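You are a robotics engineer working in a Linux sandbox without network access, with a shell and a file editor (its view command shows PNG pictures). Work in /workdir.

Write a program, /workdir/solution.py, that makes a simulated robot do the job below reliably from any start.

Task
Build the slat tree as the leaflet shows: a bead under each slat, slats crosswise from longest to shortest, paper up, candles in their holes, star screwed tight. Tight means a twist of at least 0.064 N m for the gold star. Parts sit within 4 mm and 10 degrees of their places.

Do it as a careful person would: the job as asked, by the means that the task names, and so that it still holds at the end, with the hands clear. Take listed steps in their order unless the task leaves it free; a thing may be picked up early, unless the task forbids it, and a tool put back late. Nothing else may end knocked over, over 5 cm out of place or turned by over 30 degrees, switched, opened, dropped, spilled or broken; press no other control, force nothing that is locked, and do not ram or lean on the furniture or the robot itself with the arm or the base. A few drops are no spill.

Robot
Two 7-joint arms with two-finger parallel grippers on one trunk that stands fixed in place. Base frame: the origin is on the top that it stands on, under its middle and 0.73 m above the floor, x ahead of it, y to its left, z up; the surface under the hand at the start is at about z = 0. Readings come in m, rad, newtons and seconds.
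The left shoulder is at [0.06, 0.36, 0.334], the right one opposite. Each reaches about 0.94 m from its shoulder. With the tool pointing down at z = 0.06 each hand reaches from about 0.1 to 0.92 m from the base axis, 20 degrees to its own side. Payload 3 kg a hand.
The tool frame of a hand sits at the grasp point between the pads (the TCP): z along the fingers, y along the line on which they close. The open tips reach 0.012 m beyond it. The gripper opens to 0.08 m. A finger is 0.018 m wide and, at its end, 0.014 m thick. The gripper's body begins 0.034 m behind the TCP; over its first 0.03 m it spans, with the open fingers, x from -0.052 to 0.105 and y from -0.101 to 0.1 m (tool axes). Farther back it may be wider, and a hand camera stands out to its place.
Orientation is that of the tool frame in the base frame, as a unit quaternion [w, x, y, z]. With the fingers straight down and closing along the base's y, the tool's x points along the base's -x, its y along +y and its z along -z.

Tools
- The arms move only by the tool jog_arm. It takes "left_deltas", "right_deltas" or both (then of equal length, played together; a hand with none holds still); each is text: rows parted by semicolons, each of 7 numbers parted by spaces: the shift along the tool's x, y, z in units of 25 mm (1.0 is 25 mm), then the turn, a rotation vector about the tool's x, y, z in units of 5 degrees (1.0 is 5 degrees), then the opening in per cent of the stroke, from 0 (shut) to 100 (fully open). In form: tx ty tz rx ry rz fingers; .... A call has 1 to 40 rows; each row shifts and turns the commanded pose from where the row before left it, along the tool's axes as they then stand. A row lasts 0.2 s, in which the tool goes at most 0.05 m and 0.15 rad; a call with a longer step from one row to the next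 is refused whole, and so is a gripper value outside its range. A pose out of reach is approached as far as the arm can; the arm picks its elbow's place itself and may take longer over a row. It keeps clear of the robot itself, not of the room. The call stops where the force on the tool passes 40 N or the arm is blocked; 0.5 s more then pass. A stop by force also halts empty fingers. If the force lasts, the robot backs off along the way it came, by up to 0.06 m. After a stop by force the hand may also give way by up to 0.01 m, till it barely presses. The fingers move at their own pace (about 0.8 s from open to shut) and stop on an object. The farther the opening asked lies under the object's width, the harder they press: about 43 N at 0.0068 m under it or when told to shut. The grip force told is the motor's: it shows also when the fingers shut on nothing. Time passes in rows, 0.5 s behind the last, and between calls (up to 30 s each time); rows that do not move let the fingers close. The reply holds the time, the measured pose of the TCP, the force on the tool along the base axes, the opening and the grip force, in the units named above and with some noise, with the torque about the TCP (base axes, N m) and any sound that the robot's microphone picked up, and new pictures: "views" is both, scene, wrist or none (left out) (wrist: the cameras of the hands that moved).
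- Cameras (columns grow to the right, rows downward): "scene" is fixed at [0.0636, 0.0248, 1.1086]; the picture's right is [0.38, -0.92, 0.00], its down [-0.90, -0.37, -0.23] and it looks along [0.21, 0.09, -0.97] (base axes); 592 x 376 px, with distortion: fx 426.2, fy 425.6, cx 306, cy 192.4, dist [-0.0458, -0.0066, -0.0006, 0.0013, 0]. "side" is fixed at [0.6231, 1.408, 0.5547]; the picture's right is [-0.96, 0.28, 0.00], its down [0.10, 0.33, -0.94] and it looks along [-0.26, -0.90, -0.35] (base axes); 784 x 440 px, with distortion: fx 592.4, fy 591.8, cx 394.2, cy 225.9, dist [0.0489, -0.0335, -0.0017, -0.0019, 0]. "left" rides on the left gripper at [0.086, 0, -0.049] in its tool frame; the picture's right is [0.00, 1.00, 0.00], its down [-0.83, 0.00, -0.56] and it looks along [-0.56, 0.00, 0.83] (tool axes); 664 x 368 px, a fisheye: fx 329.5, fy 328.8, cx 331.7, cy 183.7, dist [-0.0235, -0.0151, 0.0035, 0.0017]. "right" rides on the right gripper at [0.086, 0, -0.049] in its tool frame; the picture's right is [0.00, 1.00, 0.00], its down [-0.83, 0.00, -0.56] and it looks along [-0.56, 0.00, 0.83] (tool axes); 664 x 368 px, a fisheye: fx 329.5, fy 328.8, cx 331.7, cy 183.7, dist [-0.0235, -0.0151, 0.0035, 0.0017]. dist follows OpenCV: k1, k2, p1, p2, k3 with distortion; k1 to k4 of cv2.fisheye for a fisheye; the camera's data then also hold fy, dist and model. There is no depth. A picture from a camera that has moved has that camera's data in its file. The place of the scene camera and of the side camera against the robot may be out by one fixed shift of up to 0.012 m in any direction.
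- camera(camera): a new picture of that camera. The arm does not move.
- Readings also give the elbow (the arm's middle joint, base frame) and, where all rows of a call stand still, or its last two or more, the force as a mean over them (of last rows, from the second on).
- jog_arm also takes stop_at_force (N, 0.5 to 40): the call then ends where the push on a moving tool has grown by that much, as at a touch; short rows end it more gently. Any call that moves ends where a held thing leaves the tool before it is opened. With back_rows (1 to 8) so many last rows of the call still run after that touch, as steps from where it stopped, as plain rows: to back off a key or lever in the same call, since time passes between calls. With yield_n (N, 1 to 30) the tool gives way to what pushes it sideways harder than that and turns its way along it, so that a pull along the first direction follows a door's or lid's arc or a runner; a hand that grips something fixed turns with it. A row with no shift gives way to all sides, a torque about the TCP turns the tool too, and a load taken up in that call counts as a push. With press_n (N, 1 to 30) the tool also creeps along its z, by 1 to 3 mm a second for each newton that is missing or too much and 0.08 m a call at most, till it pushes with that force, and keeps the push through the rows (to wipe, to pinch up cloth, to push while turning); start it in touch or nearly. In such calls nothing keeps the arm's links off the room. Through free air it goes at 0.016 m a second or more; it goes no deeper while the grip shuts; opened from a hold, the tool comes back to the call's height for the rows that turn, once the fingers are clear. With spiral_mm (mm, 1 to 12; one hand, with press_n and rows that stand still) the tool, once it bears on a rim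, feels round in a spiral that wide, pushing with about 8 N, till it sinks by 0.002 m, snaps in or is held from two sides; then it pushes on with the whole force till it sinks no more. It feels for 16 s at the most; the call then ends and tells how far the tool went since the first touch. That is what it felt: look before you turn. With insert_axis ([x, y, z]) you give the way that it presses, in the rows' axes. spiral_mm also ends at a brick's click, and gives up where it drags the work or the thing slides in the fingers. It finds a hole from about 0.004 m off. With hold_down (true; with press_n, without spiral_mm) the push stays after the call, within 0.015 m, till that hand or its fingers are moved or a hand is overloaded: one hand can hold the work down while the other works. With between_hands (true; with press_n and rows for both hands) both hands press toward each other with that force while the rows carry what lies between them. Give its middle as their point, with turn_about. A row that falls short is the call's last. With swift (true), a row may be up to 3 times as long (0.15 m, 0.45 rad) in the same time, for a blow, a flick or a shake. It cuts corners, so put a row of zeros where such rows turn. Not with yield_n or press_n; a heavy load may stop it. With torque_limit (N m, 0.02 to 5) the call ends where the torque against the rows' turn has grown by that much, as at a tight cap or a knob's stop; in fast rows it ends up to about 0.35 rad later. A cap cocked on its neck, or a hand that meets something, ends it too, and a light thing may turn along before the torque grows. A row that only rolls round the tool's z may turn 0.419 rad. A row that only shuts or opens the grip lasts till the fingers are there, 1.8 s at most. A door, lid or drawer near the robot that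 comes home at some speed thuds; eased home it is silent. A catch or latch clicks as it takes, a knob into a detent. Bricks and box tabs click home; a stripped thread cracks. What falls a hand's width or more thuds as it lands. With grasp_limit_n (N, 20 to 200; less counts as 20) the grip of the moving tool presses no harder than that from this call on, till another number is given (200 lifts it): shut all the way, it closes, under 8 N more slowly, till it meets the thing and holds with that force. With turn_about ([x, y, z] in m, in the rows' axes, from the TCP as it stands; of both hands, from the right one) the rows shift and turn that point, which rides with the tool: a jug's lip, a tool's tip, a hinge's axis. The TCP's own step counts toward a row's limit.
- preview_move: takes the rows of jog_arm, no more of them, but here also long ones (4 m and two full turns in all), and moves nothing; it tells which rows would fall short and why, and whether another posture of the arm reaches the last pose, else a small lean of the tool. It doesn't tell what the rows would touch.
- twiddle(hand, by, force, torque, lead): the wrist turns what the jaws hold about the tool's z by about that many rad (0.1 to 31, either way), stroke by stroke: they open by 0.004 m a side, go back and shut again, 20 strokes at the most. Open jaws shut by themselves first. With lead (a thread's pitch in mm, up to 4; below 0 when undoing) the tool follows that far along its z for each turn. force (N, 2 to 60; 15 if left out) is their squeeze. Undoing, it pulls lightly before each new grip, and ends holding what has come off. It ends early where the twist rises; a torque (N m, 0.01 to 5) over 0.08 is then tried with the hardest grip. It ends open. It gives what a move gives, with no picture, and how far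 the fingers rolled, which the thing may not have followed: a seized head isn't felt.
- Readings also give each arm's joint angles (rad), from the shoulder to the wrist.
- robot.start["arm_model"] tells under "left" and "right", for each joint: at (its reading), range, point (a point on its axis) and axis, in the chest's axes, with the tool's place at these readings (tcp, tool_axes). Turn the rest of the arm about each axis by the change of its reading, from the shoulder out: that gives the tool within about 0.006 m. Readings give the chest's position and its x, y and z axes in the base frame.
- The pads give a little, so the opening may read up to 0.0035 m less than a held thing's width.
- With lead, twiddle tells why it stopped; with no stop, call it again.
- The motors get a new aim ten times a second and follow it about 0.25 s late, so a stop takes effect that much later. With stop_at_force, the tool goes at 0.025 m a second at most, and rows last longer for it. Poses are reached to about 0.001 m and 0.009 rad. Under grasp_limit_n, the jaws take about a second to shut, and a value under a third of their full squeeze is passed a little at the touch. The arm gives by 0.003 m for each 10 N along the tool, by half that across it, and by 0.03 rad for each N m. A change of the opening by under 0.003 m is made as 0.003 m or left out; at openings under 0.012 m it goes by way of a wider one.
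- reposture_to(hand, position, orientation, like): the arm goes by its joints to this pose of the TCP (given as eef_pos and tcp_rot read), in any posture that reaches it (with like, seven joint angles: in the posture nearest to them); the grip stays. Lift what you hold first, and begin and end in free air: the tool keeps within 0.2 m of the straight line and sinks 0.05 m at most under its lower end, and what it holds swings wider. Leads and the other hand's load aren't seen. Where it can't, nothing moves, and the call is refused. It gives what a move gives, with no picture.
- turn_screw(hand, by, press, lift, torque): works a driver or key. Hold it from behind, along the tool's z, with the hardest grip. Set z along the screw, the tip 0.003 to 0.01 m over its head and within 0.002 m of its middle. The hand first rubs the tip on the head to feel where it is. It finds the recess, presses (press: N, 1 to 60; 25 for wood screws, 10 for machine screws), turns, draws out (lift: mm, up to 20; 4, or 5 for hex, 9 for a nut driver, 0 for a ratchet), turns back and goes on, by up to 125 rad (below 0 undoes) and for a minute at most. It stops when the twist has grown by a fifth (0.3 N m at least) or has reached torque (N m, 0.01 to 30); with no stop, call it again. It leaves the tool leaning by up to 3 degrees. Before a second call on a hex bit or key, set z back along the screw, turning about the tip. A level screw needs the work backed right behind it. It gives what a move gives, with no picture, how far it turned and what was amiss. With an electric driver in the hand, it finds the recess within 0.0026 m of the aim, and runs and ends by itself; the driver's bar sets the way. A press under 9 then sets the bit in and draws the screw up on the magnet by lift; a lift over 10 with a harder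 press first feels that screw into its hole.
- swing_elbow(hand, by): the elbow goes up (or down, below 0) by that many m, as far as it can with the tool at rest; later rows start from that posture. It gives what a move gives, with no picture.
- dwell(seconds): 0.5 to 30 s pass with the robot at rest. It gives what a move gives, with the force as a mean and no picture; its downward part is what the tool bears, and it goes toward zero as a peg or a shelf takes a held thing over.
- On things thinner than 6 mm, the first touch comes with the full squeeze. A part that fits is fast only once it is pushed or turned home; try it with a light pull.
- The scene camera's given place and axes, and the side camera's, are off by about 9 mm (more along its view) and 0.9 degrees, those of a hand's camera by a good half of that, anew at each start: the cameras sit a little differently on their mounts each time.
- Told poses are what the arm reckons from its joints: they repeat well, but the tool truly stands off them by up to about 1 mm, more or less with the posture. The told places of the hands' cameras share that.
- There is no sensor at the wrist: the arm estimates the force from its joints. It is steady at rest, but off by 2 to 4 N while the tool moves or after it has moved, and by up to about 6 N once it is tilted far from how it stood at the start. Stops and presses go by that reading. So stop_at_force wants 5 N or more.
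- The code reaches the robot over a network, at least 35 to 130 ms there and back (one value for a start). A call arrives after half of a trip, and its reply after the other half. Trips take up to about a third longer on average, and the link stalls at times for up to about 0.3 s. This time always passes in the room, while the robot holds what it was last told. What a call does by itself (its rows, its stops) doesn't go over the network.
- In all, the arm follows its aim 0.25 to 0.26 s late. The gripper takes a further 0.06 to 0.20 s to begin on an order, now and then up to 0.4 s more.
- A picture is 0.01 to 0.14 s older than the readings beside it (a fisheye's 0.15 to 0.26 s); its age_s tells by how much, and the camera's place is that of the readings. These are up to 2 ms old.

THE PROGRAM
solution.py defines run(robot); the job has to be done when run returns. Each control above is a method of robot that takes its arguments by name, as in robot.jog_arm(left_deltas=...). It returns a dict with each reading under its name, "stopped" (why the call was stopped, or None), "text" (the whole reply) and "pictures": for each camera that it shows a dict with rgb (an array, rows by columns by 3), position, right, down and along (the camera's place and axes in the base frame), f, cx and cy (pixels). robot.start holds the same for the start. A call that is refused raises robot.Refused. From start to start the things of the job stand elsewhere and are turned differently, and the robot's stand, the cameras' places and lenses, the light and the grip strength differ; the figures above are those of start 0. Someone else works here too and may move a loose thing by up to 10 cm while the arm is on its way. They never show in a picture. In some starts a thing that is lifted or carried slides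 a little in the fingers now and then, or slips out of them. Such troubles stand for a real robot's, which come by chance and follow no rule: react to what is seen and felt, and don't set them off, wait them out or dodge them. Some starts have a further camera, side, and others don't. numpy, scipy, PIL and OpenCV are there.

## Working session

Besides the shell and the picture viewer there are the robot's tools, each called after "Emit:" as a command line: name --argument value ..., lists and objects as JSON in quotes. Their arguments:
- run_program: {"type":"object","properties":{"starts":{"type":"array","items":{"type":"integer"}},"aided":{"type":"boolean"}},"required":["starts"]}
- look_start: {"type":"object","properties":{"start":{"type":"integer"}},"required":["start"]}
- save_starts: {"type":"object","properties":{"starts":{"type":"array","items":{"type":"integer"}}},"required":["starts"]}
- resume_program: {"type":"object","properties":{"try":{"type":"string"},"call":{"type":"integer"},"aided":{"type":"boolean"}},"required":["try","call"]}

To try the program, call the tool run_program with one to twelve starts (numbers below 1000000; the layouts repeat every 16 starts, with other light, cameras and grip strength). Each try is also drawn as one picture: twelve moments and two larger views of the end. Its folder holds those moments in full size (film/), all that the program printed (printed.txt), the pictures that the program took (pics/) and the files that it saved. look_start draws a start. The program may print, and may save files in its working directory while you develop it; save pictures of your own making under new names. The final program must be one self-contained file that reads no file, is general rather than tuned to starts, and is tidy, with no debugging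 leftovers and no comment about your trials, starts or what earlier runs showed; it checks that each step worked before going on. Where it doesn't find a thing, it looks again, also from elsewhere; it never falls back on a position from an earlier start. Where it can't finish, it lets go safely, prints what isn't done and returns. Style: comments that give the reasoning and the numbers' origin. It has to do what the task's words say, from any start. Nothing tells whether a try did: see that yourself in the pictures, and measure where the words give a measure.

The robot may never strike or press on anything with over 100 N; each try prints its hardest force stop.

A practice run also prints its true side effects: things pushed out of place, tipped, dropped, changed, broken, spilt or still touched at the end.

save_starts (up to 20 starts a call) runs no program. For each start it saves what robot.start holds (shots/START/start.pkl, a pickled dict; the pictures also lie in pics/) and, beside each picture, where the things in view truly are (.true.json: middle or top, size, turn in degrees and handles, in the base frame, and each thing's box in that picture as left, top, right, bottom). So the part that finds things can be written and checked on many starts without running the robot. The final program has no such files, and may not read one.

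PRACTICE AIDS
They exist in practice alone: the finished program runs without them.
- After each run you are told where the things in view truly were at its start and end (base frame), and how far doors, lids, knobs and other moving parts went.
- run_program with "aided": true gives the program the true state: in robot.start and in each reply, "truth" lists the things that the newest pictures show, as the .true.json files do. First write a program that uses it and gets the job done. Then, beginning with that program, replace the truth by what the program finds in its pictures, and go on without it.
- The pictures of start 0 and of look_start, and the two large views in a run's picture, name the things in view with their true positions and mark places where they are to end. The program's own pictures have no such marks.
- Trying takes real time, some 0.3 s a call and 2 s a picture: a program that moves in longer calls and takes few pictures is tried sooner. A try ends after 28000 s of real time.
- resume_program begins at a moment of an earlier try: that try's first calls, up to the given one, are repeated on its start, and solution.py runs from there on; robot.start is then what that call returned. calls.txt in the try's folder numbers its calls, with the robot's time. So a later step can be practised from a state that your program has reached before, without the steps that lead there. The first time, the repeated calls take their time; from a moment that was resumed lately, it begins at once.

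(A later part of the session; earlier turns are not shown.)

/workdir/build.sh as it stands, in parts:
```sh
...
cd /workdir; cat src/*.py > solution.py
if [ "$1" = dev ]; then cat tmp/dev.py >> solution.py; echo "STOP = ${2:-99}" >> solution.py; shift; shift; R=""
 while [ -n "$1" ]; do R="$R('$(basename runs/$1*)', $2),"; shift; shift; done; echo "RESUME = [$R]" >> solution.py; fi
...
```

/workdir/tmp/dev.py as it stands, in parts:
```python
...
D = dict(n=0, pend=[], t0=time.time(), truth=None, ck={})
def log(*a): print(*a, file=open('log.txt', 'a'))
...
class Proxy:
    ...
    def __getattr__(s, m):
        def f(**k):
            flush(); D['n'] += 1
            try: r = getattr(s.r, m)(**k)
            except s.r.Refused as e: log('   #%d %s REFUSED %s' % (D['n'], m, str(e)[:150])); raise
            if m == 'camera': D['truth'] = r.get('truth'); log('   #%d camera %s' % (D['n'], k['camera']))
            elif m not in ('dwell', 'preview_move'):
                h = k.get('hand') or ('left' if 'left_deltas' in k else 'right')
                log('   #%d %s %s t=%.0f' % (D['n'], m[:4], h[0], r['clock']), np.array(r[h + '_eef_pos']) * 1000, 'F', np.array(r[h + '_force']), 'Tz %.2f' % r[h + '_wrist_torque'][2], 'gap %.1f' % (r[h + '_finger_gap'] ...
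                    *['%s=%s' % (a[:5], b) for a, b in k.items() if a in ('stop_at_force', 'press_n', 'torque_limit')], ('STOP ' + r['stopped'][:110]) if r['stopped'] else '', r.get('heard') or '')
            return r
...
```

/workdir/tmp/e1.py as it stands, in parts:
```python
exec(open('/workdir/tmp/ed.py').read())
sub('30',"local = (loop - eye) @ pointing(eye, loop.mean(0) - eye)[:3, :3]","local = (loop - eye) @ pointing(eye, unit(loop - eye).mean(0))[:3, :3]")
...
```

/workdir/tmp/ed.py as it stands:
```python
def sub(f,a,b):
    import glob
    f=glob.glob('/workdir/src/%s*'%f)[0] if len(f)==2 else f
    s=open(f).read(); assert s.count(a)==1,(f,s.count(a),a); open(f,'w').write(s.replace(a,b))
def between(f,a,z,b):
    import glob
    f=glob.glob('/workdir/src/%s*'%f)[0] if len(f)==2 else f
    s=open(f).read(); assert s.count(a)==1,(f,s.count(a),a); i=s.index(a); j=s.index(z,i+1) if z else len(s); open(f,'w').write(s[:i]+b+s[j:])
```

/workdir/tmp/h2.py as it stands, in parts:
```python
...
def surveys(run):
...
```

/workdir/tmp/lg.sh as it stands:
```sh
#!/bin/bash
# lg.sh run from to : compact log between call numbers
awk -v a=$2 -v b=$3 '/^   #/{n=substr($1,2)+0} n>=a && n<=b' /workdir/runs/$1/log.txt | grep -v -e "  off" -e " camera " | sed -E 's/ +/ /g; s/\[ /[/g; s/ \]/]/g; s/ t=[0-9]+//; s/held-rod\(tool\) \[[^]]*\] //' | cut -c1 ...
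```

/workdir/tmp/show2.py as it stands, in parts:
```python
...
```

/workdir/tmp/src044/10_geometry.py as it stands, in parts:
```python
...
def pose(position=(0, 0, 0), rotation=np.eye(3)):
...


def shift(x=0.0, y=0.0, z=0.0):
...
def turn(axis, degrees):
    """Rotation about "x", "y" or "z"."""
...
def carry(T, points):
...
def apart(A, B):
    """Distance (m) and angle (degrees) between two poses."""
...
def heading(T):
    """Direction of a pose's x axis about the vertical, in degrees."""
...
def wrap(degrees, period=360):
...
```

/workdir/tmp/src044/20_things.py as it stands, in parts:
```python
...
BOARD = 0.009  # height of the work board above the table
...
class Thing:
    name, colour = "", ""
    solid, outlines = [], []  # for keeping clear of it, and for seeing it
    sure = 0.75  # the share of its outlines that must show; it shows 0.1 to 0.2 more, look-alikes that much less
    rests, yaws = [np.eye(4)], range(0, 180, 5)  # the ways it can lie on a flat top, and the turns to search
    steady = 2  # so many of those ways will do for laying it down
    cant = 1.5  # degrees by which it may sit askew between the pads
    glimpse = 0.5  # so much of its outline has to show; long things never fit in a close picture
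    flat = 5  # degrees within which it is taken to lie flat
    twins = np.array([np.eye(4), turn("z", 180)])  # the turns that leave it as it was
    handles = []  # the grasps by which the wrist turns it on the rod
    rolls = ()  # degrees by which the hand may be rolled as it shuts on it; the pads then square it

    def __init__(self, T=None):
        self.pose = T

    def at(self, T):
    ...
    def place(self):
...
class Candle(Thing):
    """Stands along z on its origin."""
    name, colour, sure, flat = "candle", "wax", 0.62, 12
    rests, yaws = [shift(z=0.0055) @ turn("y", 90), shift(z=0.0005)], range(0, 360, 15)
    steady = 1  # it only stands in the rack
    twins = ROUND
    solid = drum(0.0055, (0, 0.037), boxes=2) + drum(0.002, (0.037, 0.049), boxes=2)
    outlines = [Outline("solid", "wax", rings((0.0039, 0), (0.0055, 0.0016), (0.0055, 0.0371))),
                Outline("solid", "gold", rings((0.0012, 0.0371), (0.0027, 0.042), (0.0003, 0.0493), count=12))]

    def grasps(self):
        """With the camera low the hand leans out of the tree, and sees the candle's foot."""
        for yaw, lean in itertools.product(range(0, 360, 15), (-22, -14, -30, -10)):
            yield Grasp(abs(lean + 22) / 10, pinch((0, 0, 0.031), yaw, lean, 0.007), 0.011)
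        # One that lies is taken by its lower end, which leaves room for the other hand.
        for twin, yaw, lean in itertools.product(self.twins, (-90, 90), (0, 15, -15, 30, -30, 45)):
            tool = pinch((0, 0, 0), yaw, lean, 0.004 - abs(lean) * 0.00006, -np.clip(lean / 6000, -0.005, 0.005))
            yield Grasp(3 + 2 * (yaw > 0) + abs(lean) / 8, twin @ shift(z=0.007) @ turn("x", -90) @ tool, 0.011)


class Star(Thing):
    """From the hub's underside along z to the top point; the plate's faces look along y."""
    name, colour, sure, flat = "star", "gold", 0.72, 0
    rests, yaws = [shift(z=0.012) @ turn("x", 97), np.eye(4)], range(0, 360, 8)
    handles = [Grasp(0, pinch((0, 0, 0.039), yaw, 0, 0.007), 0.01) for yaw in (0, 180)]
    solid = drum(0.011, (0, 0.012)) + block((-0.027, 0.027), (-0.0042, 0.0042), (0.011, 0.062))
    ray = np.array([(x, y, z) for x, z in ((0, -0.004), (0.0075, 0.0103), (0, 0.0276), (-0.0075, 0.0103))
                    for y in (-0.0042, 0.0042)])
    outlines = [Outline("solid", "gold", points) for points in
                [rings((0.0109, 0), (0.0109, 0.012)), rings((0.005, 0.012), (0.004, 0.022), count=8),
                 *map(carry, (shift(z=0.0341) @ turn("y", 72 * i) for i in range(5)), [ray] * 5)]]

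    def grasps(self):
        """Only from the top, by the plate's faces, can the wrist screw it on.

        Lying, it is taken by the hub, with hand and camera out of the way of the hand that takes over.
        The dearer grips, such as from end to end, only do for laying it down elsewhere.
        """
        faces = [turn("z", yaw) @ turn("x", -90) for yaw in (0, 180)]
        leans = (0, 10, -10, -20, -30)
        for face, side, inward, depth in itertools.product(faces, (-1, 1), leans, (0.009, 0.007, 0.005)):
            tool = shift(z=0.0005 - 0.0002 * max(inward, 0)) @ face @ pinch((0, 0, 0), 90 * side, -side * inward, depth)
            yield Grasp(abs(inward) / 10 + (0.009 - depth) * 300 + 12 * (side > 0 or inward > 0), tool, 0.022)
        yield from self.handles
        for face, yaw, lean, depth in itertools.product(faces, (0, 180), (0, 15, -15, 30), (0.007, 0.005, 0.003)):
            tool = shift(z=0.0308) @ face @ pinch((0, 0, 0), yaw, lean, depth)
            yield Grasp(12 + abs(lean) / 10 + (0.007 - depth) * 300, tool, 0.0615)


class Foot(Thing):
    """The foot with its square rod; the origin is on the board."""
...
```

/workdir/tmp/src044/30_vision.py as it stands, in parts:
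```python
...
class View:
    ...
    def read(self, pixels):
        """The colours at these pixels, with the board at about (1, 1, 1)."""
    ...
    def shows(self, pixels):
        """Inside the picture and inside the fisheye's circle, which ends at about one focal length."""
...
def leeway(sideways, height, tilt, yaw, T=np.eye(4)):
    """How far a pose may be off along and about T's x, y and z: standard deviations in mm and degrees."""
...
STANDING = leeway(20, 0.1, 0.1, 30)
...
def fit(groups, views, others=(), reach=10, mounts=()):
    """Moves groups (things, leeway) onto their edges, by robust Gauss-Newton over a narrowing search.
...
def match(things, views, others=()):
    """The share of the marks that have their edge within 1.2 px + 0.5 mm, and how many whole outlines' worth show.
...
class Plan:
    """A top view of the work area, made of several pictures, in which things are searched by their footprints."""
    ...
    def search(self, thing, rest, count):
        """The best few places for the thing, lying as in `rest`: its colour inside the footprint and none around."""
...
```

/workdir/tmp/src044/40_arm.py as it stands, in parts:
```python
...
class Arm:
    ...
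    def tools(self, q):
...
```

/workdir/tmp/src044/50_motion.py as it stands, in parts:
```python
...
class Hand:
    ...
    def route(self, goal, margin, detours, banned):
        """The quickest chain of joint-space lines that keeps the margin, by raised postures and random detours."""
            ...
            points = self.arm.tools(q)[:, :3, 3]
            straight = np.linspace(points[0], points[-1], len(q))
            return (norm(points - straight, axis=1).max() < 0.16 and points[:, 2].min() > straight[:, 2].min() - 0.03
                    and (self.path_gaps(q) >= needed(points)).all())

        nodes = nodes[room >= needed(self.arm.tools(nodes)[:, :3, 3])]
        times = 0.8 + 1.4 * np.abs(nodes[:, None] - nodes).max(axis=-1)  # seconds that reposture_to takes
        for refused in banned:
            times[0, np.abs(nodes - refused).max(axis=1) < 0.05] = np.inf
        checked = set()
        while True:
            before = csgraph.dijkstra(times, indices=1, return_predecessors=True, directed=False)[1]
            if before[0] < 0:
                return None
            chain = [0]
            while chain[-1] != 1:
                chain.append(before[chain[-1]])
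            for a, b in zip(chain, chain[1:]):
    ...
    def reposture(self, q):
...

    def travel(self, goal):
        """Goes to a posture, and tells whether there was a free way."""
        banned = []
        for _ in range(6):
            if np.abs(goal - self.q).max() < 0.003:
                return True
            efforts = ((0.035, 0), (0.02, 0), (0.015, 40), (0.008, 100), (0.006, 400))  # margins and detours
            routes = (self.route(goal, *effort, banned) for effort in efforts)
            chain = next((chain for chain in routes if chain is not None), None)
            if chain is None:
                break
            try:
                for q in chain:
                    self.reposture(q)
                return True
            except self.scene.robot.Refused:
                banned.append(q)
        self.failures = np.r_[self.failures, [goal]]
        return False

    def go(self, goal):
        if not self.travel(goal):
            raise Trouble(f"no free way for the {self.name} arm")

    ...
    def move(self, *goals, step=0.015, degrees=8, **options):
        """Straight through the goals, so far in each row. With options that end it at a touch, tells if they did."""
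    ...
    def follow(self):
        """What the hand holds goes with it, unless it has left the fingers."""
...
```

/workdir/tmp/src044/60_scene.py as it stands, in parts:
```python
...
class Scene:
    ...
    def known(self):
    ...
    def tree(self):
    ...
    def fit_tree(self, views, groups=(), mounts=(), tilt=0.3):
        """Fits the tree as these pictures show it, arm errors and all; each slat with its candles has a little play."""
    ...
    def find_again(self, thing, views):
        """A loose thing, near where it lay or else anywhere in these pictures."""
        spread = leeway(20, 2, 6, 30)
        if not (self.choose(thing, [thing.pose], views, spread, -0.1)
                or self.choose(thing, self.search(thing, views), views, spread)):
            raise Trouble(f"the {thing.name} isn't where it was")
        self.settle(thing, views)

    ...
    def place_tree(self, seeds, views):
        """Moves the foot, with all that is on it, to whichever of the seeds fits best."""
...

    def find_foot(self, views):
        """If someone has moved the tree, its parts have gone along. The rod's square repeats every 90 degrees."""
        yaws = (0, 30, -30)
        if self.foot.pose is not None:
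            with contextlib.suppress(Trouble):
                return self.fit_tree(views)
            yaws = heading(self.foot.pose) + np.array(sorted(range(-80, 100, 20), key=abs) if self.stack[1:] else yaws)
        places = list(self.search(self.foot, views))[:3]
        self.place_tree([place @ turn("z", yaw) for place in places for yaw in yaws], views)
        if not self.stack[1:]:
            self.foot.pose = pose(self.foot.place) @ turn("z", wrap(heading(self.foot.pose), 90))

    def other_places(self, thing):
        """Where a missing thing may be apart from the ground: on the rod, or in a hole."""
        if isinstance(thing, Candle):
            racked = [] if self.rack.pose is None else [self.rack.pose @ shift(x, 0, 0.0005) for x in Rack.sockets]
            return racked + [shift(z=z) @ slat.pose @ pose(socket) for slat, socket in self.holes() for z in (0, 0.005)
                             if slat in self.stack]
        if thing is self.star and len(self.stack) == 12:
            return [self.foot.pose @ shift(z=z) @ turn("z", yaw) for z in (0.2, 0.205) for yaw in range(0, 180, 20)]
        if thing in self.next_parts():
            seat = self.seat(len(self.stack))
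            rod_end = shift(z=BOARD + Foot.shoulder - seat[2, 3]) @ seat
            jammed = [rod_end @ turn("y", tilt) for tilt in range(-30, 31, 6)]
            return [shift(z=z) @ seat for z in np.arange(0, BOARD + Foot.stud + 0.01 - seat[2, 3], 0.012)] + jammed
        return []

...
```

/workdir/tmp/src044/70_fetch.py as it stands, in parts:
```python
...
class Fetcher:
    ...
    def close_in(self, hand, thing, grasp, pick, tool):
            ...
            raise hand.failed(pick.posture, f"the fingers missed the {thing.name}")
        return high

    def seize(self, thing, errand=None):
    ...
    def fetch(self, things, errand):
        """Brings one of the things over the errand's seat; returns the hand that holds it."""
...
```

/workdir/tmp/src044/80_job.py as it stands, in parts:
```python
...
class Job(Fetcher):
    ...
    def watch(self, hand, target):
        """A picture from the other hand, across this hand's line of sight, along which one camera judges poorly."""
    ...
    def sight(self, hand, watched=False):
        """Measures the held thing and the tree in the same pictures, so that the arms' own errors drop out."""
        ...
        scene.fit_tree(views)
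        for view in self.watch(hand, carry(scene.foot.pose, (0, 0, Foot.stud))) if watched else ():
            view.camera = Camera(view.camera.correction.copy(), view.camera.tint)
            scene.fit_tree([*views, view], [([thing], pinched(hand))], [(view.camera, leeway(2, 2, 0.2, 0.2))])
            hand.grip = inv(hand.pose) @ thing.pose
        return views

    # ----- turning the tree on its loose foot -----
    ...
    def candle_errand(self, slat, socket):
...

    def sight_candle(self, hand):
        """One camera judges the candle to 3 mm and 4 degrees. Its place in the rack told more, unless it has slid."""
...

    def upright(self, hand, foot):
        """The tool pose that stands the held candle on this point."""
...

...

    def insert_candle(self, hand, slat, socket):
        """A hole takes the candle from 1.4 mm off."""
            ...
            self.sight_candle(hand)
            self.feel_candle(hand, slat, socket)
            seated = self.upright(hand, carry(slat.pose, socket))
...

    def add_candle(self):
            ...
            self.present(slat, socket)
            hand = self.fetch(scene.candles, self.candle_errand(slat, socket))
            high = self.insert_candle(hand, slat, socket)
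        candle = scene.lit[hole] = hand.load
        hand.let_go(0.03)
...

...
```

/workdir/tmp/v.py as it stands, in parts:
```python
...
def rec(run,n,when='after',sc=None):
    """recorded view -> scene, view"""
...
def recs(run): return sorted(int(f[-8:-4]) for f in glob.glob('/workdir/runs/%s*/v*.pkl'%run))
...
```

```bash
cd /workdir && python - <<'E'
import glob,re,collections
for d in sorted(glob.glob('runs/04[34]*/log.txt')):
    L=open(d).read().split('\n'); S=collections.defaultdict(list); F=collections.Counter()
    for a,b in zip(L,L[1:]):
        m=re.match(r'\s+fit (?:\d+ mm )?(\w+) True (.*?) \[',a)
        if m and 'held-rod' in b:
            xs=[tuple(map(float,x.split('/'))) for x in m[2].split('..')[0].split()]; S[m[1]].append(max(xs))
        m=re.match(r'\s+fit (?:\d+ mm )?(\w+) False',a)
    print(d[5:17],*['%s seen %.2f share %.2f |'%(k,min(x[1] for x in v),min(x[0] for x in v)) for k,v in S.items()])
E
tmp/lg.sh 044_start107 547 580 190; grep -n -A3 "way bead" runs/044_start118/log.txt | sed -n 1,3p >/dev/null; grep -n -e STEP -e TROUBLE -e "==" -e surveyed -e "fit bead" runs/044_start118/log.txt | sed -n '/STEP 2/,$p' | grep -v "fit bead True .*/[2-9]\.[0-9]" | cut -c1-170 | head -50
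```

```text
043_start60/ bead seen 0.90 share 0.89 | slat seen 0.31 share 0.93 | candle seen 0.62 share 0.43 | star seen 0.58 share 0.98 |
043_start61/ bead seen 0.92 share 0.95 | slat seen 0.38 share 0.91 | candle seen 0.64 share 0.82 | star seen 1.00 share 0.96 |
043_start62/ bead seen 0.91 share 0.85 | slat seen 0.38 share 0.85 | candle seen 0.67 share 0.82 | star seen 1.00 share 0.98 |
043_start63/ bead seen 0.93 share 0.75 | slat seen 0.35 share 0.87 | candle seen 0.72 share 0.77 | star seen 0.54 share 0.96 |
043_start64/ bead seen 0.85 share 0.89 | slat seen 0.28 share 0.88 | candle seen 0.49 share 0.80 | star seen 0.85 share 0.89 |
043_start65/ bead seen 0.68 share 0.94 | slat seen 0.35 share 0.84 | candle seen 0.63 share 0.88 | star seen 0.89 share 0.93 |
043_start66/ bead seen 0.80 share 0.69 | slat seen 0.28 share 0.80 | candle seen 0.63 share 0.82 | star seen 0.88 share 0.91 |
043_start70/ bead seen 0.98 share 0.96 |
043_start72/ bead seen 0.92 share 0.91 | slat seen 0.37 share 0.81 | candle seen 0.80 share 0.70 | star seen 0.90 share 0.93 |
043_start73/ bead seen 0.69 share 0.92 | slat seen 0.36 share 0.86 | candle seen 0.56 share 0.80 |
043_start75/ bead seen 0.64 share 0.89 | slat seen 0.40 share 0.78 | candle seen 0.65 share 0.81 |
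043_start83/ bead seen 0.94 share 0.88 | slat seen 0.30 share 0.83 | candle seen 0.59 share 0.73 | star seen 0.83 share 0.86 |
044_start100 bead seen 0.97 share 0.95 | slat seen 0.45 share 0.95 |
044_start101 bead seen 0.91 share 0.88 | slat seen 0.39 share 0.71 | candle seen 0.72 share 0.81 | star seen 0.67 share 0.90 |
044_start103 bead seen 0.90 share 0.91 | slat seen 0.41 share 0.82 | candle seen 0.53 share 0.79 | star seen 0.75 share 0.92 |
044_start104 bead seen 0.96 share 0.84 | slat seen 0.45 share 0.80 | candle seen 0.51 share 0.83 | star seen 0.80 share 0.91 |
044_start105 bead seen 0.79 share 0.77 | slat seen 0.39 share 0.91 | candle seen 0.60 share 0.83 | star seen 0.85 share 0.93 |
044_start106 bead seen 0.86 share 0.79 | slat seen 0.40 share 0.82 | candle seen 0.51 share 0.76 | star seen 0.88 share 0.90 |
044_start107 bead seen 0.93 share 0.93 | slat seen 0.43 share 0.77 | candle seen 0.37 share 0.94 |
044_start108 bead seen 0.73 share 0.95 | slat seen 0.29 share 0.90 | candle seen 0.48 share 0.90 |
044_start111 bead seen 0.96 share 0.96 | slat seen 0.34 share 0.84 | candle seen 0.72 share 0.78 | star seen 0.89 share 0.90 |
044_start118 bead seen 0.94 share 0.95 | slat seen 0.44 share 0.98 |
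044_start96/ bead seen 0.94 share 0.87 | slat seen 0.39 share 0.88 | candle seen 0.66 share 0.80 | star seen 0.90 share 0.90 |
044_start99/ bead seen 0.97 share 0.93 | slat seen 0.40 share 0.84 | candle seen 0.60 share 0.87 | star seen 0.94 share 0.79 |
 #547 repo l [488.2 134. 419.3] F [2.1 0.3 2.2] Tz 0.01 gap 24.3 
 #548 repo l [349.3 481. 342.6] F [-0.3 1. 1.1] Tz 0.04 gap 24.3 
 #551 repo l [312.5 387.8 329.8] F [0.7 1.5 2.1] Tz 0.11 gap 24.3 
 #554 repo l [357.5 456.5 341.1] F [-0.7 1.1 0.1] Tz 0.08 gap 24.3 
 #557 repo l [327. 488.3 343.2] F [1.6 1.7 0.6] Tz 0.03 gap 24.3 
 #560 repo l [-240.3 740.2 420.1] F [0.5 2.3 1.3] Tz 0.02 gap 24.3 
 #561 repo r [499. -320.8 559.9] F [1.1 -1.1 0.5] Tz 0.01 gap 23.7 
 #562 repo r [349.9 79.7 343.3] F [0. -0.5 0.7] Tz 0.09 gap 23.7 
 #565 repo r [345.7 173.8 330.4] F [1.8 -1.4 0.2] Tz 0.03 gap 23.7 
 #568 repo r [363.8 93.3 341.7] F [-0.7 1. 0.2] Tz -0.24 gap 23.7 
 #571 repo r [327.5 72.1 343.3] F [0.7 -1. 1.9] Tz 0.04 gap 23.7 
 TROUBLE the tree isn't where it was
 TROUBLE the tree's foot isn't to be seen
 #574 repo r [499.4 -321.8 559.7] F [0.8 0.3 0.5] Tz 0.03 gap 23.7 
 #575 repo r [399.6 -330.2 540.6] F [-0.4 -0.4 1.8] Tz 0.19 gap 23.7 
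END real 2819 cpu 241 calls 575
194:STEP 2 0 call 101 t=213 real 1208 cpu 92
199:     fit bead False 0.00/1.00  
200:     fit bead True 0.98/0.90 [342.4 129.5  14.8] h0.7 ERR [-1.6  0.5 -2.2] tilt 3/0
202:  == unblock
205:  == push
210:     fit bead False 0.43/0.12  
211:     fit bead False 0.06/0.35 0.00/0.33 0.00/0.53 0.50/0.05 0.12/0.19 0.40/0.65 0.18/0.48 0.00/0.62..15  
212:  TROUBLE the bead isn't where it was
241:     fit bead False   
253:     fit bead False 0.04/2.91 0.04/3.43 0.11/3.84 0.09/3.91 0.07/3.57 0.09/3.76 0.11/3.95 0.11/3.71..24  
255:  surveyed 107s missing [] 2 0
256:STEP 2 0 call 139 t=287 real 1374 cpu 113
260:     fit bead True 0.98/1.00 [168.8  86.7  15.6] h-70.2 ERR [ 0.8  0.7 -1.4] tilt 3/0
273:     fit bead True 0.97/0.94 [309.7 275.7 239.1] h-69.5 ERR [ 0.7  0.7 -0.9] tilt 3/0
284:     fit bead True 0.90/0.28 [309.  231.1  79.5] h-76.1 ERR [-1.   0.1  0.5] tilt 0/0
285:STEP 3 0 call 157 t=324 real 1441 cpu 117
287:  == unblock
289:  == push
295:     fit bead False 0.71/0.21  
296:     fit bead False 0.00/0.46 0.00/0.33 0.00/0.55 0.04/0.48 0.24/0.48 0.00/0.60 0.40/0.70 0.39/1.00..16  
297:  TROUBLE the bead isn't where it was
326:     fit bead False   
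337:     fit bead False   
339:  surveyed 90s missing [] 3 0
340:STEP 3 0 call 192 t=392 real 1577 cpu 130
342:  == unblock
347:  == push
353:     fit bead False 0.82/0.09  
354:     fit bead False 0.11/0.42 0.00/0.28 0.00/0.53 0.06/0.29 0.42/0.28 0.50/0.67 0.55/1.00 0.00/0.60..14  
355:  TROUBLE the bead isn't where it was
384:     fit bead False   
395:     fit bead False   
397:  surveyed 78s missing [] 3 0
398:STEP 3 0 call 227 t=473 real 1731 cpu 150
400:  == unblock
404:  == push
410:     fit bead False 0.62/0.11  
411:     fit bead False 0.05/0.42 0.00/0.33 0.04/0.58 0.67/0.09 0.37/0.62 0.04/0.62 0.43/0.69 0.46/1.00..14  
412:  TROUBLE the bead isn't where it was
441:     fit bead False   
452:     fit bead False   
454:  surveyed 77s missing [] 3 0
455:STEP 3 0 call 262 t=549 real 1846 cpu 168
457:  == unblock
464:  == push
470:     fit bead False 0.94/0.48  
471:     fit bead False 0.92/0.48 0.21/0.59 0.20/0.80 0.85/0.29 0.00/0.32 0.13/0.51 0.20/0.77 0.07/0.54..14  
472:  TROUBLE the bead isn't where it was
501:     fit bead False   
512:     fit bead False   
```

```bash
cd /workdir && tmp/lg.sh 044_start118 101 110 190; python tmp/show2.py 044.118/104b 044.118/108b 044.118/161b 044.107/573b 044.107/550b 044.107/538b; ls runs/044_start118/v01[0-6]*.pkl | sed 's/.*\/v0//;s/.pkl//' | tr '\n' ' '
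```

```text
 tree 1 0.88/0.44 [307.8 229.5 9.1] h-1.3 tilt 0.15 
 fit 230 mm slat True 0.93/0.90 [308. 229.8 66.1] h-88.8 ERR [-1. -0.2 0.1] tilt 1/0 yaw 0.2
STEP 2 0 call 101 real 1208 cpu 92
 way bead 3.8s left cost 11.9 grasp 3.2 lean 30 yaw -153
 #102 repo l [335. -9.6 200.] F [-1.9 -0.4 1.] Tz -0.14 gap 43.4 
 #103 repo l [274.5 71.2 76.9] F [-1.7 -1. 2.3] Tz -0.04 gap 43.4 
 fit bead False 0.00/1.00 
 fit bead True 0.98/0.90 [342.4 129.5 14.8] h0.7 ERR [-1.6 0.5 -2.2] tilt 3/0
 way bead 19.6s None
 == unblock
 way bead 4.9s None
 way bead 1.0s right cost 15.8 grasp 2.2 lean 15 yaw 15
 == push
 #106 jog_ l [274.7 71. 77.2] F [-1.8 -1. 2.2] Tz -0.05 gap 0.0 
 #107 repo l [334.1 -9.5 97.2] F [-1.5 -0.8 0.9] Tz -0.19 gap 0.0 
 #108 repo l [341.4 128.9 91.1] F [-0.4 -0.7 -0.3] Tz -0.14 gap 0.0 
 fit bead False 0.43/0.12 
 fit bead False 0.06/0.35 0.00/0.33 0.00/0.53 0.50/0.05 0.12/0.19 0.40/0.65 0.18/0.48 0.00/0.62..15 
 TROUBLE the bead isn't where it was
101 105 110 114 117 120 123 128 132 136 139 142 151 157 163 167 Traceback (most recent call last):
  File "/workdir/tmp/show2.py", line 6, in <module>
    sc,v=rec(run.replace('.','_start'),int(n.strip('b')),'before' if b else 'after')
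         ~~~^^^^^^^^^^^^^^^^^^^^^^^^^^^^^^^^^^^^^^^^^^^^^^^^^^^^^^^^^^^^^^^^^^^^^^^^
  File "<string>", line 89, in rec
IndexError: list index out of range
```

```bash
cd /workdir && python tmp/show2.py 044.118/105 044.118/110b 044.118/163b 044.107/573b 044.107/550b 044.107/538b
```

```text
(no output)
```

View /workdir/tmp/a.png

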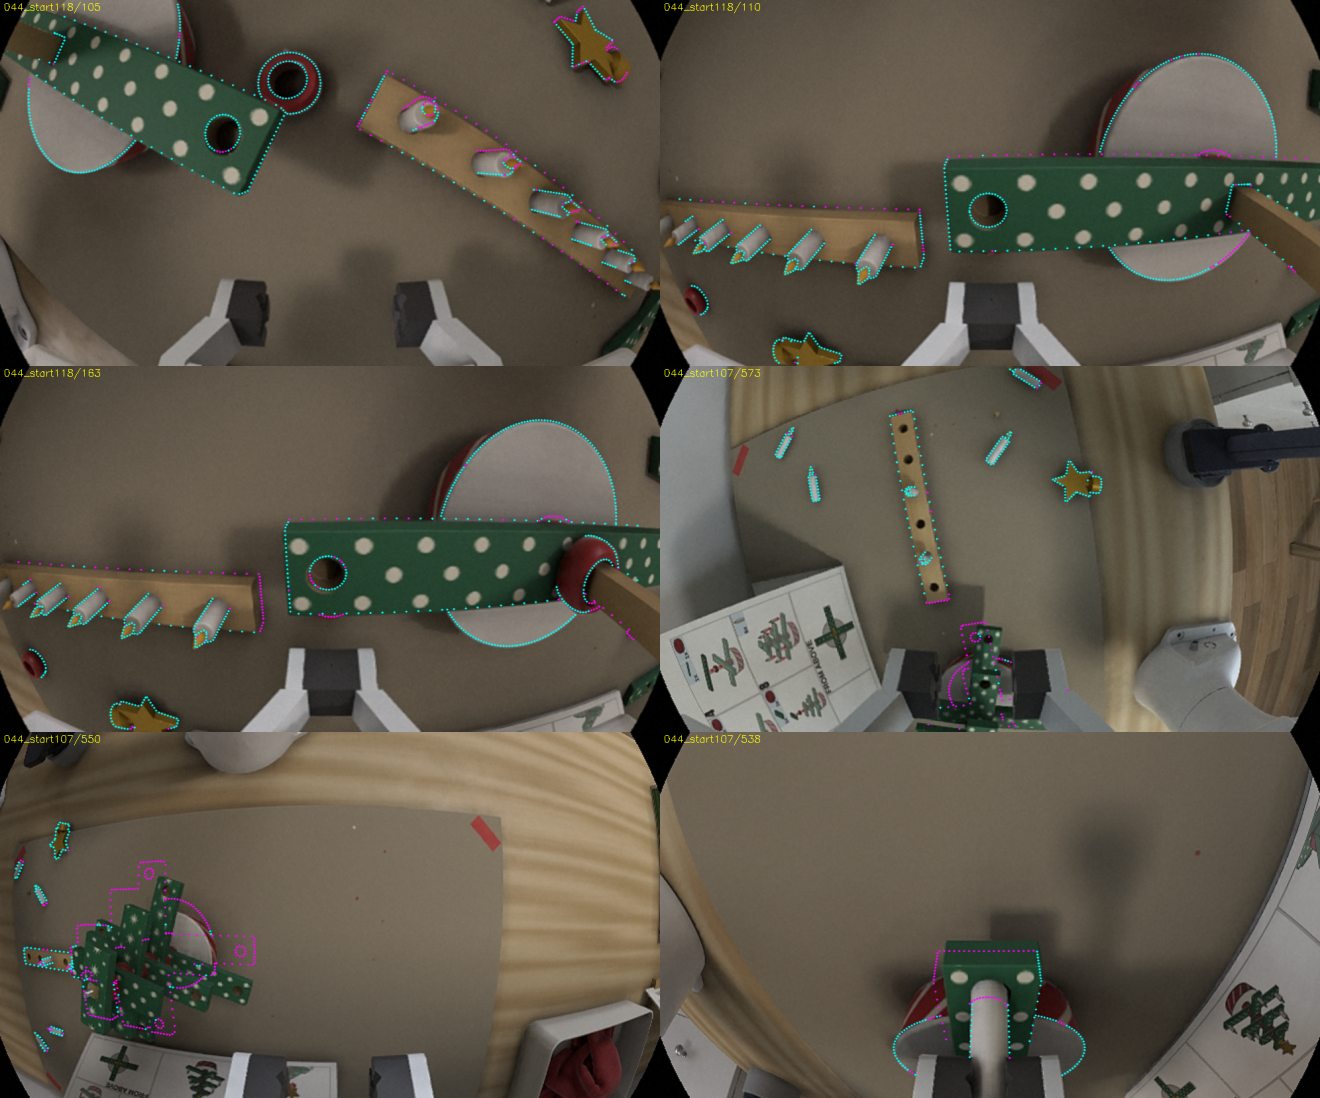

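```bash
cd /workdir && awk '/^   #520 /,/^   #546 /' runs/044_start107/log.txt | cut -c1-200; cat tmp/h4.py; python tmp/show2.py 044.107/525 044.107/532 044.107/538 044.107/$(ls runs/044_start107/v054*.pkl | head -1 | sed 's/.*v0//;s/.pkl//')b
```

```text
   #520 jog_ l t=1008 [407.1 -91.6 105.9] F [-1.1  2.5 -0.5] Tz -0.22 gap 9.4  
       off [ 0.7 -0.7  0.3] 0.3 roll 105
   #521 repo l t=1011 [406.2 -92.  200.7] F [-0.1 -0.5  1. ] Tz -0.11 gap 9.4  
   #522 repo l t=1014 [459.1 392.9 310.2] F [-1.5  2.   1.8] Tz 0.17 gap 9.4  
   #523 repo l t=1015 [359.1 384.4 126.8] F [-0.2  0.9  2.2] Tz 0.09 gap 9.4  
   #525 camera left
     fit candle True 0.94/0.35 0.94/0.37 0.78/0.37 0.92/0.44 0.33/0.62 0.94/0.35 0.31/0.66 0.32/0.61..15 [359.4 375.2  89.3] h-165.7 ERR [-44.7 304.4  78.7] tilt 17/0
     tree 1 0.81/0.17 [359.1 280.2   9.8] h-0.2 tilt 0.04 held-rod(tool) [ 87.9   0.1 -36. ] grip [ 5.5  0.4 38.3]
   #526 jog_ l t=1018 [353.1 380.  118.5] F [1.  3.4 1.6] Tz 0.21 gap 9.4  
       off [0.6 0.2 0.9] 0.3 roll 72
   #527 jog_ l t=1019 [352.8 380.7 108.1] F [-0.5  3.1  4.1] Tz 0.15 gap 9.4  
       off [0.3 0.9 0.5] 0.4 roll 73
   #529 camera left
     fit 230 mm slat True 0.95/0.48 [358.9 279.4  66.7] h-90.2 ERR [-0.1 -0.6  0.7] tilt 0/1 yaw -0.2
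   #530 jog_ l t=1021 [353.  380.2 105.6] F [0.9 7.7 7.8] Tz 0.20 gap 9.4  
       off [0.5 0.4 2. ] 0.3 roll 73
   #532 camera left
     fit 230 mm slat True 0.97/0.48 [359.  279.1  66.7] h-90.3 ERR [ 0.  -0.9  0.7] tilt 2/3 yaw -0.3
   #533 jog_ l t=1024 [351.6 378.5 115. ] F [ 1.4  3.4 -0.3] Tz 0.04 gap 9.4  
       off [-0.9 -1.3 -2.6] 0.5 roll 71
     felt foot [ 2.7 -0.1  3. ] hole [-0.8 -0.3  0.1]
   #534 jog_ l t=1025 [359.2 376.  113.5] F [-0.9  5.3  0.5] Tz -0.04 gap 9.4  
       off [-0.4 -0.3 -0.2] 0.2 roll 71
   #535 jog_ l t=1027 [360.3 377.6 102.4] F [1.4 5.9 2.1] Tz -0.19 gap 9.4 stop_=12 STOP stopped in row 10 (left hand): the force on the tool changed by as much as was asked; the commanded pose now l 
       off [0.7 1.3 3.7] 1.1 roll 74
   #536 jog_ l t=1028 [360.2 376.6 100.8] F [ 0.4 11.9 10.7] Tz -0.22 gap 9.4  
       off [0.6 0.3 2.1] 0.7 roll 73
   #538 camera left
     fit 230 mm slat True 0.75/0.47 0.75/0.47 0.76/0.46 0.47/0.47 [359.5 277.8  66.8] h-90.8 ERR [-0.5 -0.2 -1.2] tilt 3/5 yaw 0.2
     pressed 8.1
   #539 jog_ l t=1031 [358.4 375.7 123.3] F [ 0.4  3.1 -1.6] Tz -0.01 gap 9.4  
       off [-1.2 -0.6 -3.4] 1.2 roll 68
   #541 camera left
     fit candle False 0.95/0.36 0.94/0.35 0.47/0.74 0.94/0.36 0.35/0.82 0.95/0.36 0.31/0.67 0.29/0.65..15  
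  == lay_aside
     way candle 2.7s left cost 14.1 grasp 3.0 lean 0 yaw -135
   #542 repo l t=1037 [497.  150.9 419.7] F [0.5 1.4 0.3] Tz -0.06 gap 9.4  
   #543 repo l t=1040 [ 583.8 -134.    77.9] F [2.4 2.6 3. ] Tz 0.05 gap 9.4  
   #544 jog_ l t=1043 [ 584.  -134.5   28.5] F [1.4 1.3 2. ] Tz 0.16 gap 9.4 stop_=6  
       off [-0.3  0.   0.2] 0.2 roll 9
   #545 jog_ l t=1044 [ 584.  -134.5   28.3] F [1.5 1.3 2.1] Tz 0.18 gap 24.3  
   #546 jog_ l t=1045 [ 584.3 -134.2   77.9] F [ 2.   0.1 -1.1] Tz 0.10 gap 24.3  
# h4.py run.start/k : redo the k-th survey's review offline from its 'before' state
exec(open('/workdir/tmp/h2.py').read().replace("__name__=='__main__'","False"))
def redo(a):
    run,k=a.split('/'); run=run.replace('.','_start'); ns=surveys(run)[int(k)][1]
    sc,v=rec(run,ns[-1],'before'); V=[rec(run,n,sc=sc)[1] for n in ns]; t0=time.time()
    try: sc.review(V)
    except Trouble as e: return a+' '+str(e)
    out='%s views %d..%d (%d) %.0fs stack %d lit %d missing %s'%(a,ns[0],ns[-1],len(ns),time.time()-t0,len(sc.stack),len(sc.lit),[t.name for t in sc.missing()])
    for t in sc.spare(sc.everything[2:]): out+='\n   %s %s tilt %.0f %.2f'%(t.name,(t.place*1000).round(),angle(t.pose[:3,2],UP),match([t],V,sc.known()).share)
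    return out
if __name__=='__main__':
    with mp.Pool(2) as p: print('\n'.join(p.map(redo,sys.argv[1:],chunksize=1)))
```

View /workdir/tmp/a.png

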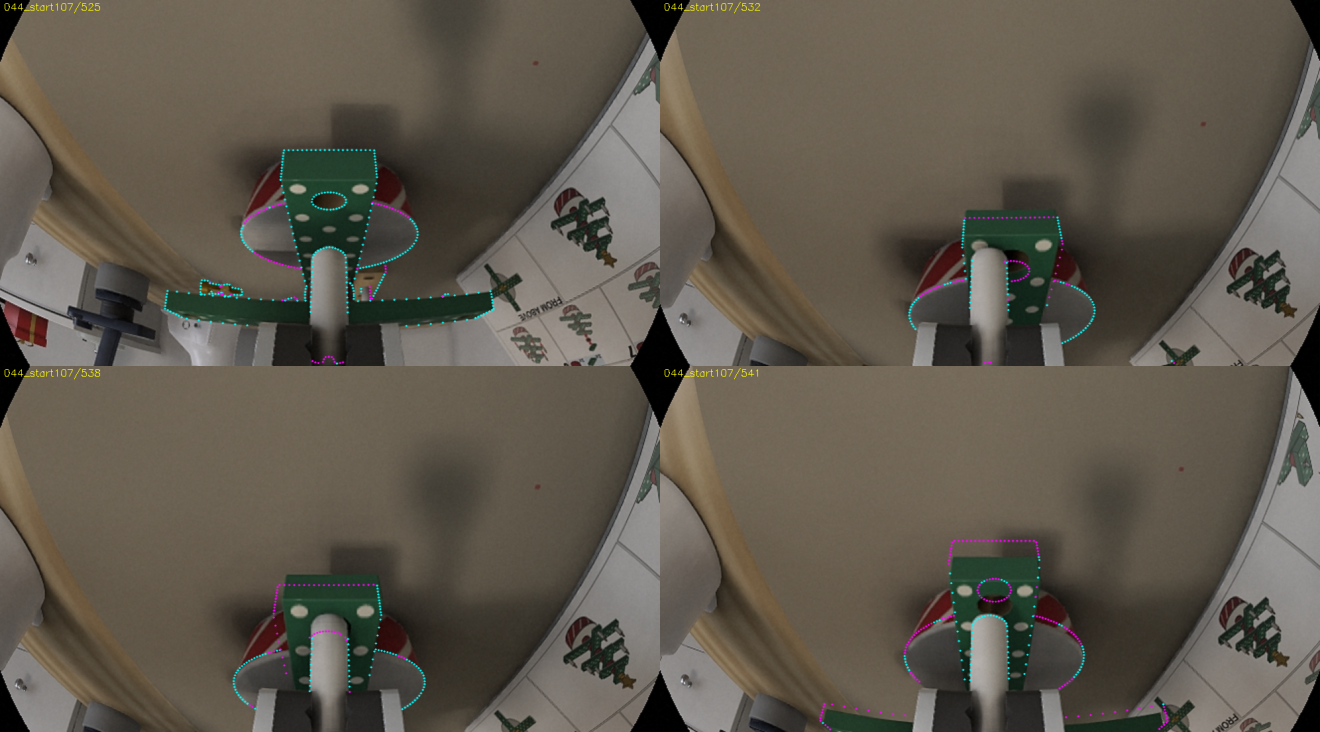

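```bash
cd /workdir && python - <<'E'
import glob,re,collections
import numpy as np
for d in sorted(glob.glob('runs/04[34]*/log.txt')):
    L=open(d).read().split('\n'); o=[]; n=0
    for i,(a,b) in enumerate(zip(L,L[1:])):
        m=re.match(r'\s+fit candle True (.*?) \[.*ERR \[(.*?)\] tilt (\d+)/(\d+)',a)
        if m and 'held-rod' in b:
            n+=1; e=np.array(m[2].split(),float); g=np.array(b.split('grip [')[1].split(']')[0].split(),float)
            if int(m[3])>8 or np.linalg.norm(g-[9,0,33.7])>5 or (np.linalg.norm(e)<15 and int(m[4])>4): o.append('%s t%s/%s g%s e%s %s'%(L[i-1].split()[0],m[3],m[4],g,e.round() if np.linalg.norm(e)<20 else '?',m[1][:30]))
    print(d[5:17],n,*o,sep='\n    ' if o else ' ')
E
grep -h "pressed" runs/044*/log.txt | awk '{print int($2)}' | sort -n | uniq -c | tr '\n' ';'
```

```text
043_start60/
    9
    #417 t7/7 g[ 7.1 -0.6 35.5] e[-7.  0. -1.] 0.35/0.65 0.28/0.79 0.39/0.84 
    #430 t10/10 g[ 7.8 -0.7 35.2] e[-2.  1. -1.] 0.68/0.70 0.55/0.76 0.68/0.69 
043_start61/ 6
043_start62/ 6
043_start63/ 6
043_start64/
    6
    #753 t9/1 g[10.5 -0.  32.9] e? 0.83/0.49 0.80/0.50 0.81/0.51
043_start65/ 6
043_start66/
    6
    #449 t3/0 g[15.2  0.4 32.4] e[ 3. -1.  0.] 0.82/0.71
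043_start70/ 0
043_start72/
    6
    #369 t5/1 g[14.4  0.8 32.5] e[ 1. -1.  0.] 0.82/0.86
    #435 t3/0 g[14.8 -0.8 33.3] e[-1. -2. -0.] 0.79/0.87
043_start73/ 6
043_start75/ 6
043_start83/
    6
    #479 t9/1 g[10.1 -0.5 33.3] e? 0.80/0.59
044_start100 0
044_start101 6
044_start103
    6
    #610 t9/1 g[11.3  0.5 32.4] e? 0.79/0.53
044_start104
    6
    #516 t4/1 g[14.7 -0.2 32.7] e[-2. -3. -0.] 0.88/0.76
    #614 t7/1 g[14.4  0.5 30.2] e? 0.82/0.50 0.84/0.51
044_start105 6
044_start106
    6
    #341 t6/1 g[15.8  0.6 31. ] e[-1. -0.  1.] 0.90/0.68
    #370 t9/0 g[11.4  0.  32.1] e[ 0. -7.  2.] 0.90/0.53
044_start107
    1
    #525 t17/0 g[ 5.5  0.4 38.3] e? 0.94/0.35 0.94/0.37 0.78/0.37 
044_start108
    5
    #467 t30/4 g[18.3  0.2 27.6] e? 0.82/0.47 0.89/0.49 0.84/0.48 
044_start111
    6
    #432 t2/1 g[16.6  0.2 32. ] e[7. 0. 1.] 0.78/0.76
044_start118 0
044_start96/
    6
    #405 t1/1 g[14.2  0.3 32.8] e[ 4. -1. -0.] 0.88/0.66
044_start99/ 6
     46 0;      6 1;      1 8;
```

```bash
cd /workdir && cat > tmp/e.py <<'E'
exec(open('/workdir/tmp/ed.py').read())
sub('50','''            times[0, np.abs(nodes - refused).max(axis=1) < 0.05] = np.inf
''','''            alike = np.abs(nodes - refused).max(axis=1) < 0.05
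            times[0, alike] = times[alike, 0] = np.inf
''')
between('50','    def travel(self, goal):','    def go(self','''    def edge_toward(self, q):
        """Goes up to 0.2 rad of the way to a posture by rows, which need less room than reposture_to asks for."""
        share = min(0.2 / np.abs(q - self.q).max(), 1)
        line = self.arm.tools(np.linspace(self.q, self.q + share * (q - self.q), 4))
        self.move(*(self.pose @ inv(line[0]) @ line[1:]), stop_at_force=15)

    def travel(self, goal):
        """Goes to a posture, and tells whether there was a free way. What the robot refuses is tried another way."""
        banned = []
        for attempt in range(12):
            if np.abs(goal - self.q).max() < 0.003:
                return True
            efforts = ((0.035, 0), (0.02, 0), (0.015, 40), (0.008, 100), (0.006, 400))  # margins and detours
            routes = (self.route(goal, *effort, banned) for effort in efforts)
            chain = next((chain for chain in routes if chain is not None), None)
            if chain is None:
                break
            try:
                for q in chain:
                    self.reposture(q)
                return True
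            except self.scene.robot.Refused:
                banned.append(q)
                if attempt % 4 == 3:
                    self.edge_toward(q)
                    banned = []
        self.failures = np.r_[self.failures, [goal]]
        return False

''')
sub('20','''    name, colour, sure, flat = "candle", "wax", 0.62, 12
''','''    name, colour, sure, flat, glimpse = "candle", "wax", 0.62, 12, 0.2
''')
sub('20','''    name, colour, sure, flat = "star", "gold", 0.72, 0
''','''    name, colour, sure, flat, glimpse = "star", "gold", 0.72, 0, 0.3
''')
sub('20','''    glimpse = 0.5  # so much of its outline has to show; long things never fit in a close picture
''','''    glimpse = 0.4  # so much of its outline has to show in a close picture, whose edge cuts off what is long or held
''')
sub('60','''        """A loose thing, near where it lay or else anywhere in these pictures."""
        spread = leeway(20, 2, 6, 30)
''','''        """A loose thing, near where it lay or else anywhere in these pictures; unless its place is hidden in them."""
        spread = leeway(20, 2, 6, 30)
        if match([thing], views, self.known()).seen < thing.glimpse + 0.1:
            return
''')
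sub('tmp/dev.py',"""log('   #%d %s REFUSED %s' % (D['n'], m, str(e)[:150]))""","""log('   #%d %s REFUSED %s' % (D['n'], m, str(e)[:150]), np.array(k.get('position', 0)) * 1000, np.round(k.get('like', 0), 2).tolist(), 'from', [h.q.round(2).tolist() for h in D['sc'].hands])""")
E
python tmp/e.py
cat > tmp/t1.py <<'E'
exec(open('/workdir/tmp/h2.py').read().replace("__name__=='__main__'","False"))
run='044_start107'; ns=[n for n in recs(run) if n>=549]
sc,v=rec(run,ns[-1],'before'); V=[rec(run,n,sc=sc)[1] for n in ns]; print(ns,sc.foot.place)
t0=time.time(); print([ (p[:2,3]*1000).round() for p in sc.search(sc.foot,V)][:8],time.time()-t0)
parts=sc.tree(); P=[p.pose for p in parts]; F=sc.foot.pose
for reach in (10,24):
  for yaw in (0,-20,20):
    for p,T in zip(parts,P): p.pose=F@turn('z',yaw)@inv(F)@T
    t0=time.time(); fit([(parts,STANDING)],V,sc.known(),reach); print(reach,yaw,sc.foot.place*1000,heading(sc.foot.pose),match(parts,V,sc.known()).share,time.time()-t0)
for p,T in zip(parts,P): p.pose=T
for s in (sc.slats[0],sc.slats[5]):
    t0=time.time(); print([((p[:2,3]*1000).round(),round(heading(p))) for p in Plan(V,sc.leaflet,'green',s.place[2]+.006,[]).search(s,np.eye(4),5)],time.time()-t0)
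E
python tmp/t1.py
```

```text
[550, 553, 556, 559, 564, 567, 570, 573] [0.36 0.28 0.01]
[array([535., 128.]), array([515.,  98.]), array([535.,  96.]), array([518., 118.]), array([498., 108.]), array([555., 123.]), array([535., 368.]), array([555.,  98.])] 0.5205783843994141
10 0 [362.6  282.32   9.79] -5.043755366712202 0.13805626667075355 1.1641676425933838
10 -20 [374.23 278.91   9.93] -17.517458601120307 0.8966316466743052 1.7032580375671387
10 20 [360.96 279.79   9.8 ] 19.358260339022497 0.09075630979358208 1.1847636699676514
24 0 [374.22 278.91   9.93] -17.512623274881136 0.8966316466743052 1.7876646518707275
24 -20 [374.23 278.91   9.93] -17.513775144678963 0.8966316466743052 1.488030195236206
24 20 [374.06 278.83   9.79] 14.92070996527125 0.16190675195994783 1.393824577331543
[(array([375., 281.]), 75), (array([382., 301.]), 75), (array([370., 261.]), 75), (array([388., 321.]), 75), (array([395., 276.]), 165)] 0.8465051651000977
[(array([375., 278.]), 165), (array([405., 266.]), 115), (array([355., 306.]), 80), (array([385., 261.]), 35), (array([328., 291.]), 165)] 1.6178929805755615
```

```bash
cd /workdir && cat > tmp/e.py <<'E'
exec(open('/workdir/tmp/ed.py').read())
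between('60','    def find_foot(self, views):','    def other_places','''    def tree_seeds(self, views):
        """Slats hide the foot, so once there are any, the lowest and the highest are searched at their own heights."""
        slats = self.stack[1::2]
        for slat in slats[:1] + slats[1:][-1:]:
            for T in Plan(views, self.leaflet, slat.colour, slat.place[2] + 0.006, []).search(slat, np.eye(4), 5):
                yaw = heading(self.foot.pose) + wrap(heading(T) - heading(slat.pose), 180)
                yield shift(*T[:2, 3], BOARD) @ turn("z", yaw)
        for place in list(self.search(self.foot, views))[:3] if not slats else ():
            yield from (place @ turn("z", yaw) for yaw in (0, 30, -30))

    def find_foot(self, views):
        """If the tree has been moved, its parts have gone along. The rod's square repeats every 90 degrees."""
        if self.foot.pose is not None:
            with contextlib.suppress(Trouble):
                return self.fit_tree(views)
        self.place_tree(list(self.tree_seeds(views)), views)
        if not self.stack[1:]:
            self.foot.pose = pose(self.foot.place) @ turn("z", wrap(heading(self.foot.pose), 90))

''')
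sub('80','''        for view in self.watch(hand, carry(scene.foot.pose, (0, 0, Foot.stud))) if watched else ():
''','''        target = thing.place if thing in scene.candles else carry(scene.foot.pose, (0, 0, Foot.stud))
        for view in self.watch(hand, target) if watched else ():
''')
sub('80','''            hand.grip = inv(hand.pose) @ thing.pose
        return views
''','''            hand.grip = inv(hand.pose) @ thing.pose
''')
between('80','    def sight_candle(self, hand):','    def upright','''    def candle_has_slid(self, hand):
        """One camera judges the candle to 3 mm and 4 degrees. Its place in the rack told more, unless it has slid."""
        taken = hand.grip
        self.sight(hand)
        distance, degrees = apart(taken, hand.grip)
        if distance > 0.008 or degrees > 12:
            return True
        hand.grip = taken
        hand.follow()
        return False

''')
between('80','    def insert_candle(self, hand, slat, socket):','            self.feel_candle','''    def insert_candle(self, slat, socket):
        """A hole takes the candle from 1.4 mm off. A miss may swing it in the fingers, which only a side view shows."""
        errand = self.candle_errand(slat, socket)
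        hand = self.fetch(self.scene.candles, errand)
        for attempt in range(4):
            if attempt or self.candle_has_slid(hand):
                self.sight(hand, watched=True)
                hand = self.fetch(self.scene.candles, errand)
''')
sub('80','''                return high
            hand.move(shift(z=0.028) @ seated, step=0.005)''','''                return hand, high
            hand.move(shift(z=0.028) @ seated, step=0.005)''')
sub('80','''            hand = self.fetch(scene.candles, self.candle_errand(slat, socket))
            high = self.insert_candle(hand, slat, socket)
''','''            hand, high = self.insert_candle(slat, socket)
''')
E
python tmp/e.py; grep -n "self.sight(" src/*.py; cat > tmp/t1.py <<'E'
exec(open('/workdir/tmp/h2.py').read().replace("__name__=='__main__'","False"))
run='044_start107'; ns=[n for n in recs(run) if n>=549]
sc,v=rec(run,ns[-1],'before'); V=[rec(run,n,sc=sc)[1] for n in ns]; t0=time.time(); sc.find_foot(V); print(sc.foot.place,heading(sc.foot.pose),time.time()-t0)
for run,k in (('044_start103',1),('044_start104',1),('044_start105',1),('044_start111',1),('044_start101',1),('044_start96',1)):
    ns=surveys(run)[k][1]; sc,v=rec(run,ns[-1],'after'); V=[rec(run,n,sc=sc)[1] for n in ns]; F=sc.foot.pose
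    M=shift(.05,-.04)@F@turn('z',25)@inv(F)
    for p in sc.tree(): p.pose=M@p.pose
    try: sc.find_foot(V); print(run,len(sc.stack),len(sc.lit),(sc.foot.place-F[:3,3])*1000,heading(sc.foot.pose)-heading(F))
    except Trouble as e: print(run,len(sc.stack),e)
E
python tmp/t1.py
```

```text
src/80_job.py:146:            self.sight(hand, watched=attempt + self.troubles > 0)
src/80_job.py:179:        self.sight(hand)
src/80_job.py:243:                self.sight(hand, watched=True)
src/80_job.py:309:            self.sight(hand, watched=True)
[0.37 0.28 0.01] -17.5910405943703 21.752219676971436
044_start103 9 0 [ 0.11  0.08 -0.22] -0.005692051006954912
044_start104 1 0 [-0.01  0.   -0.33] -4.8816788110759495
044_start105 3 0 [-0.1   0.03 -0.87] -0.03635670764128396
044_start111 7 0 [ 0.16 -0.07 -0.35] -0.0016389012057698438
044_start101 4 0 [ 0.05  0.   -1.33] -0.09282961315183613
044_start96 12 the tree's foot isn't to be seen
```

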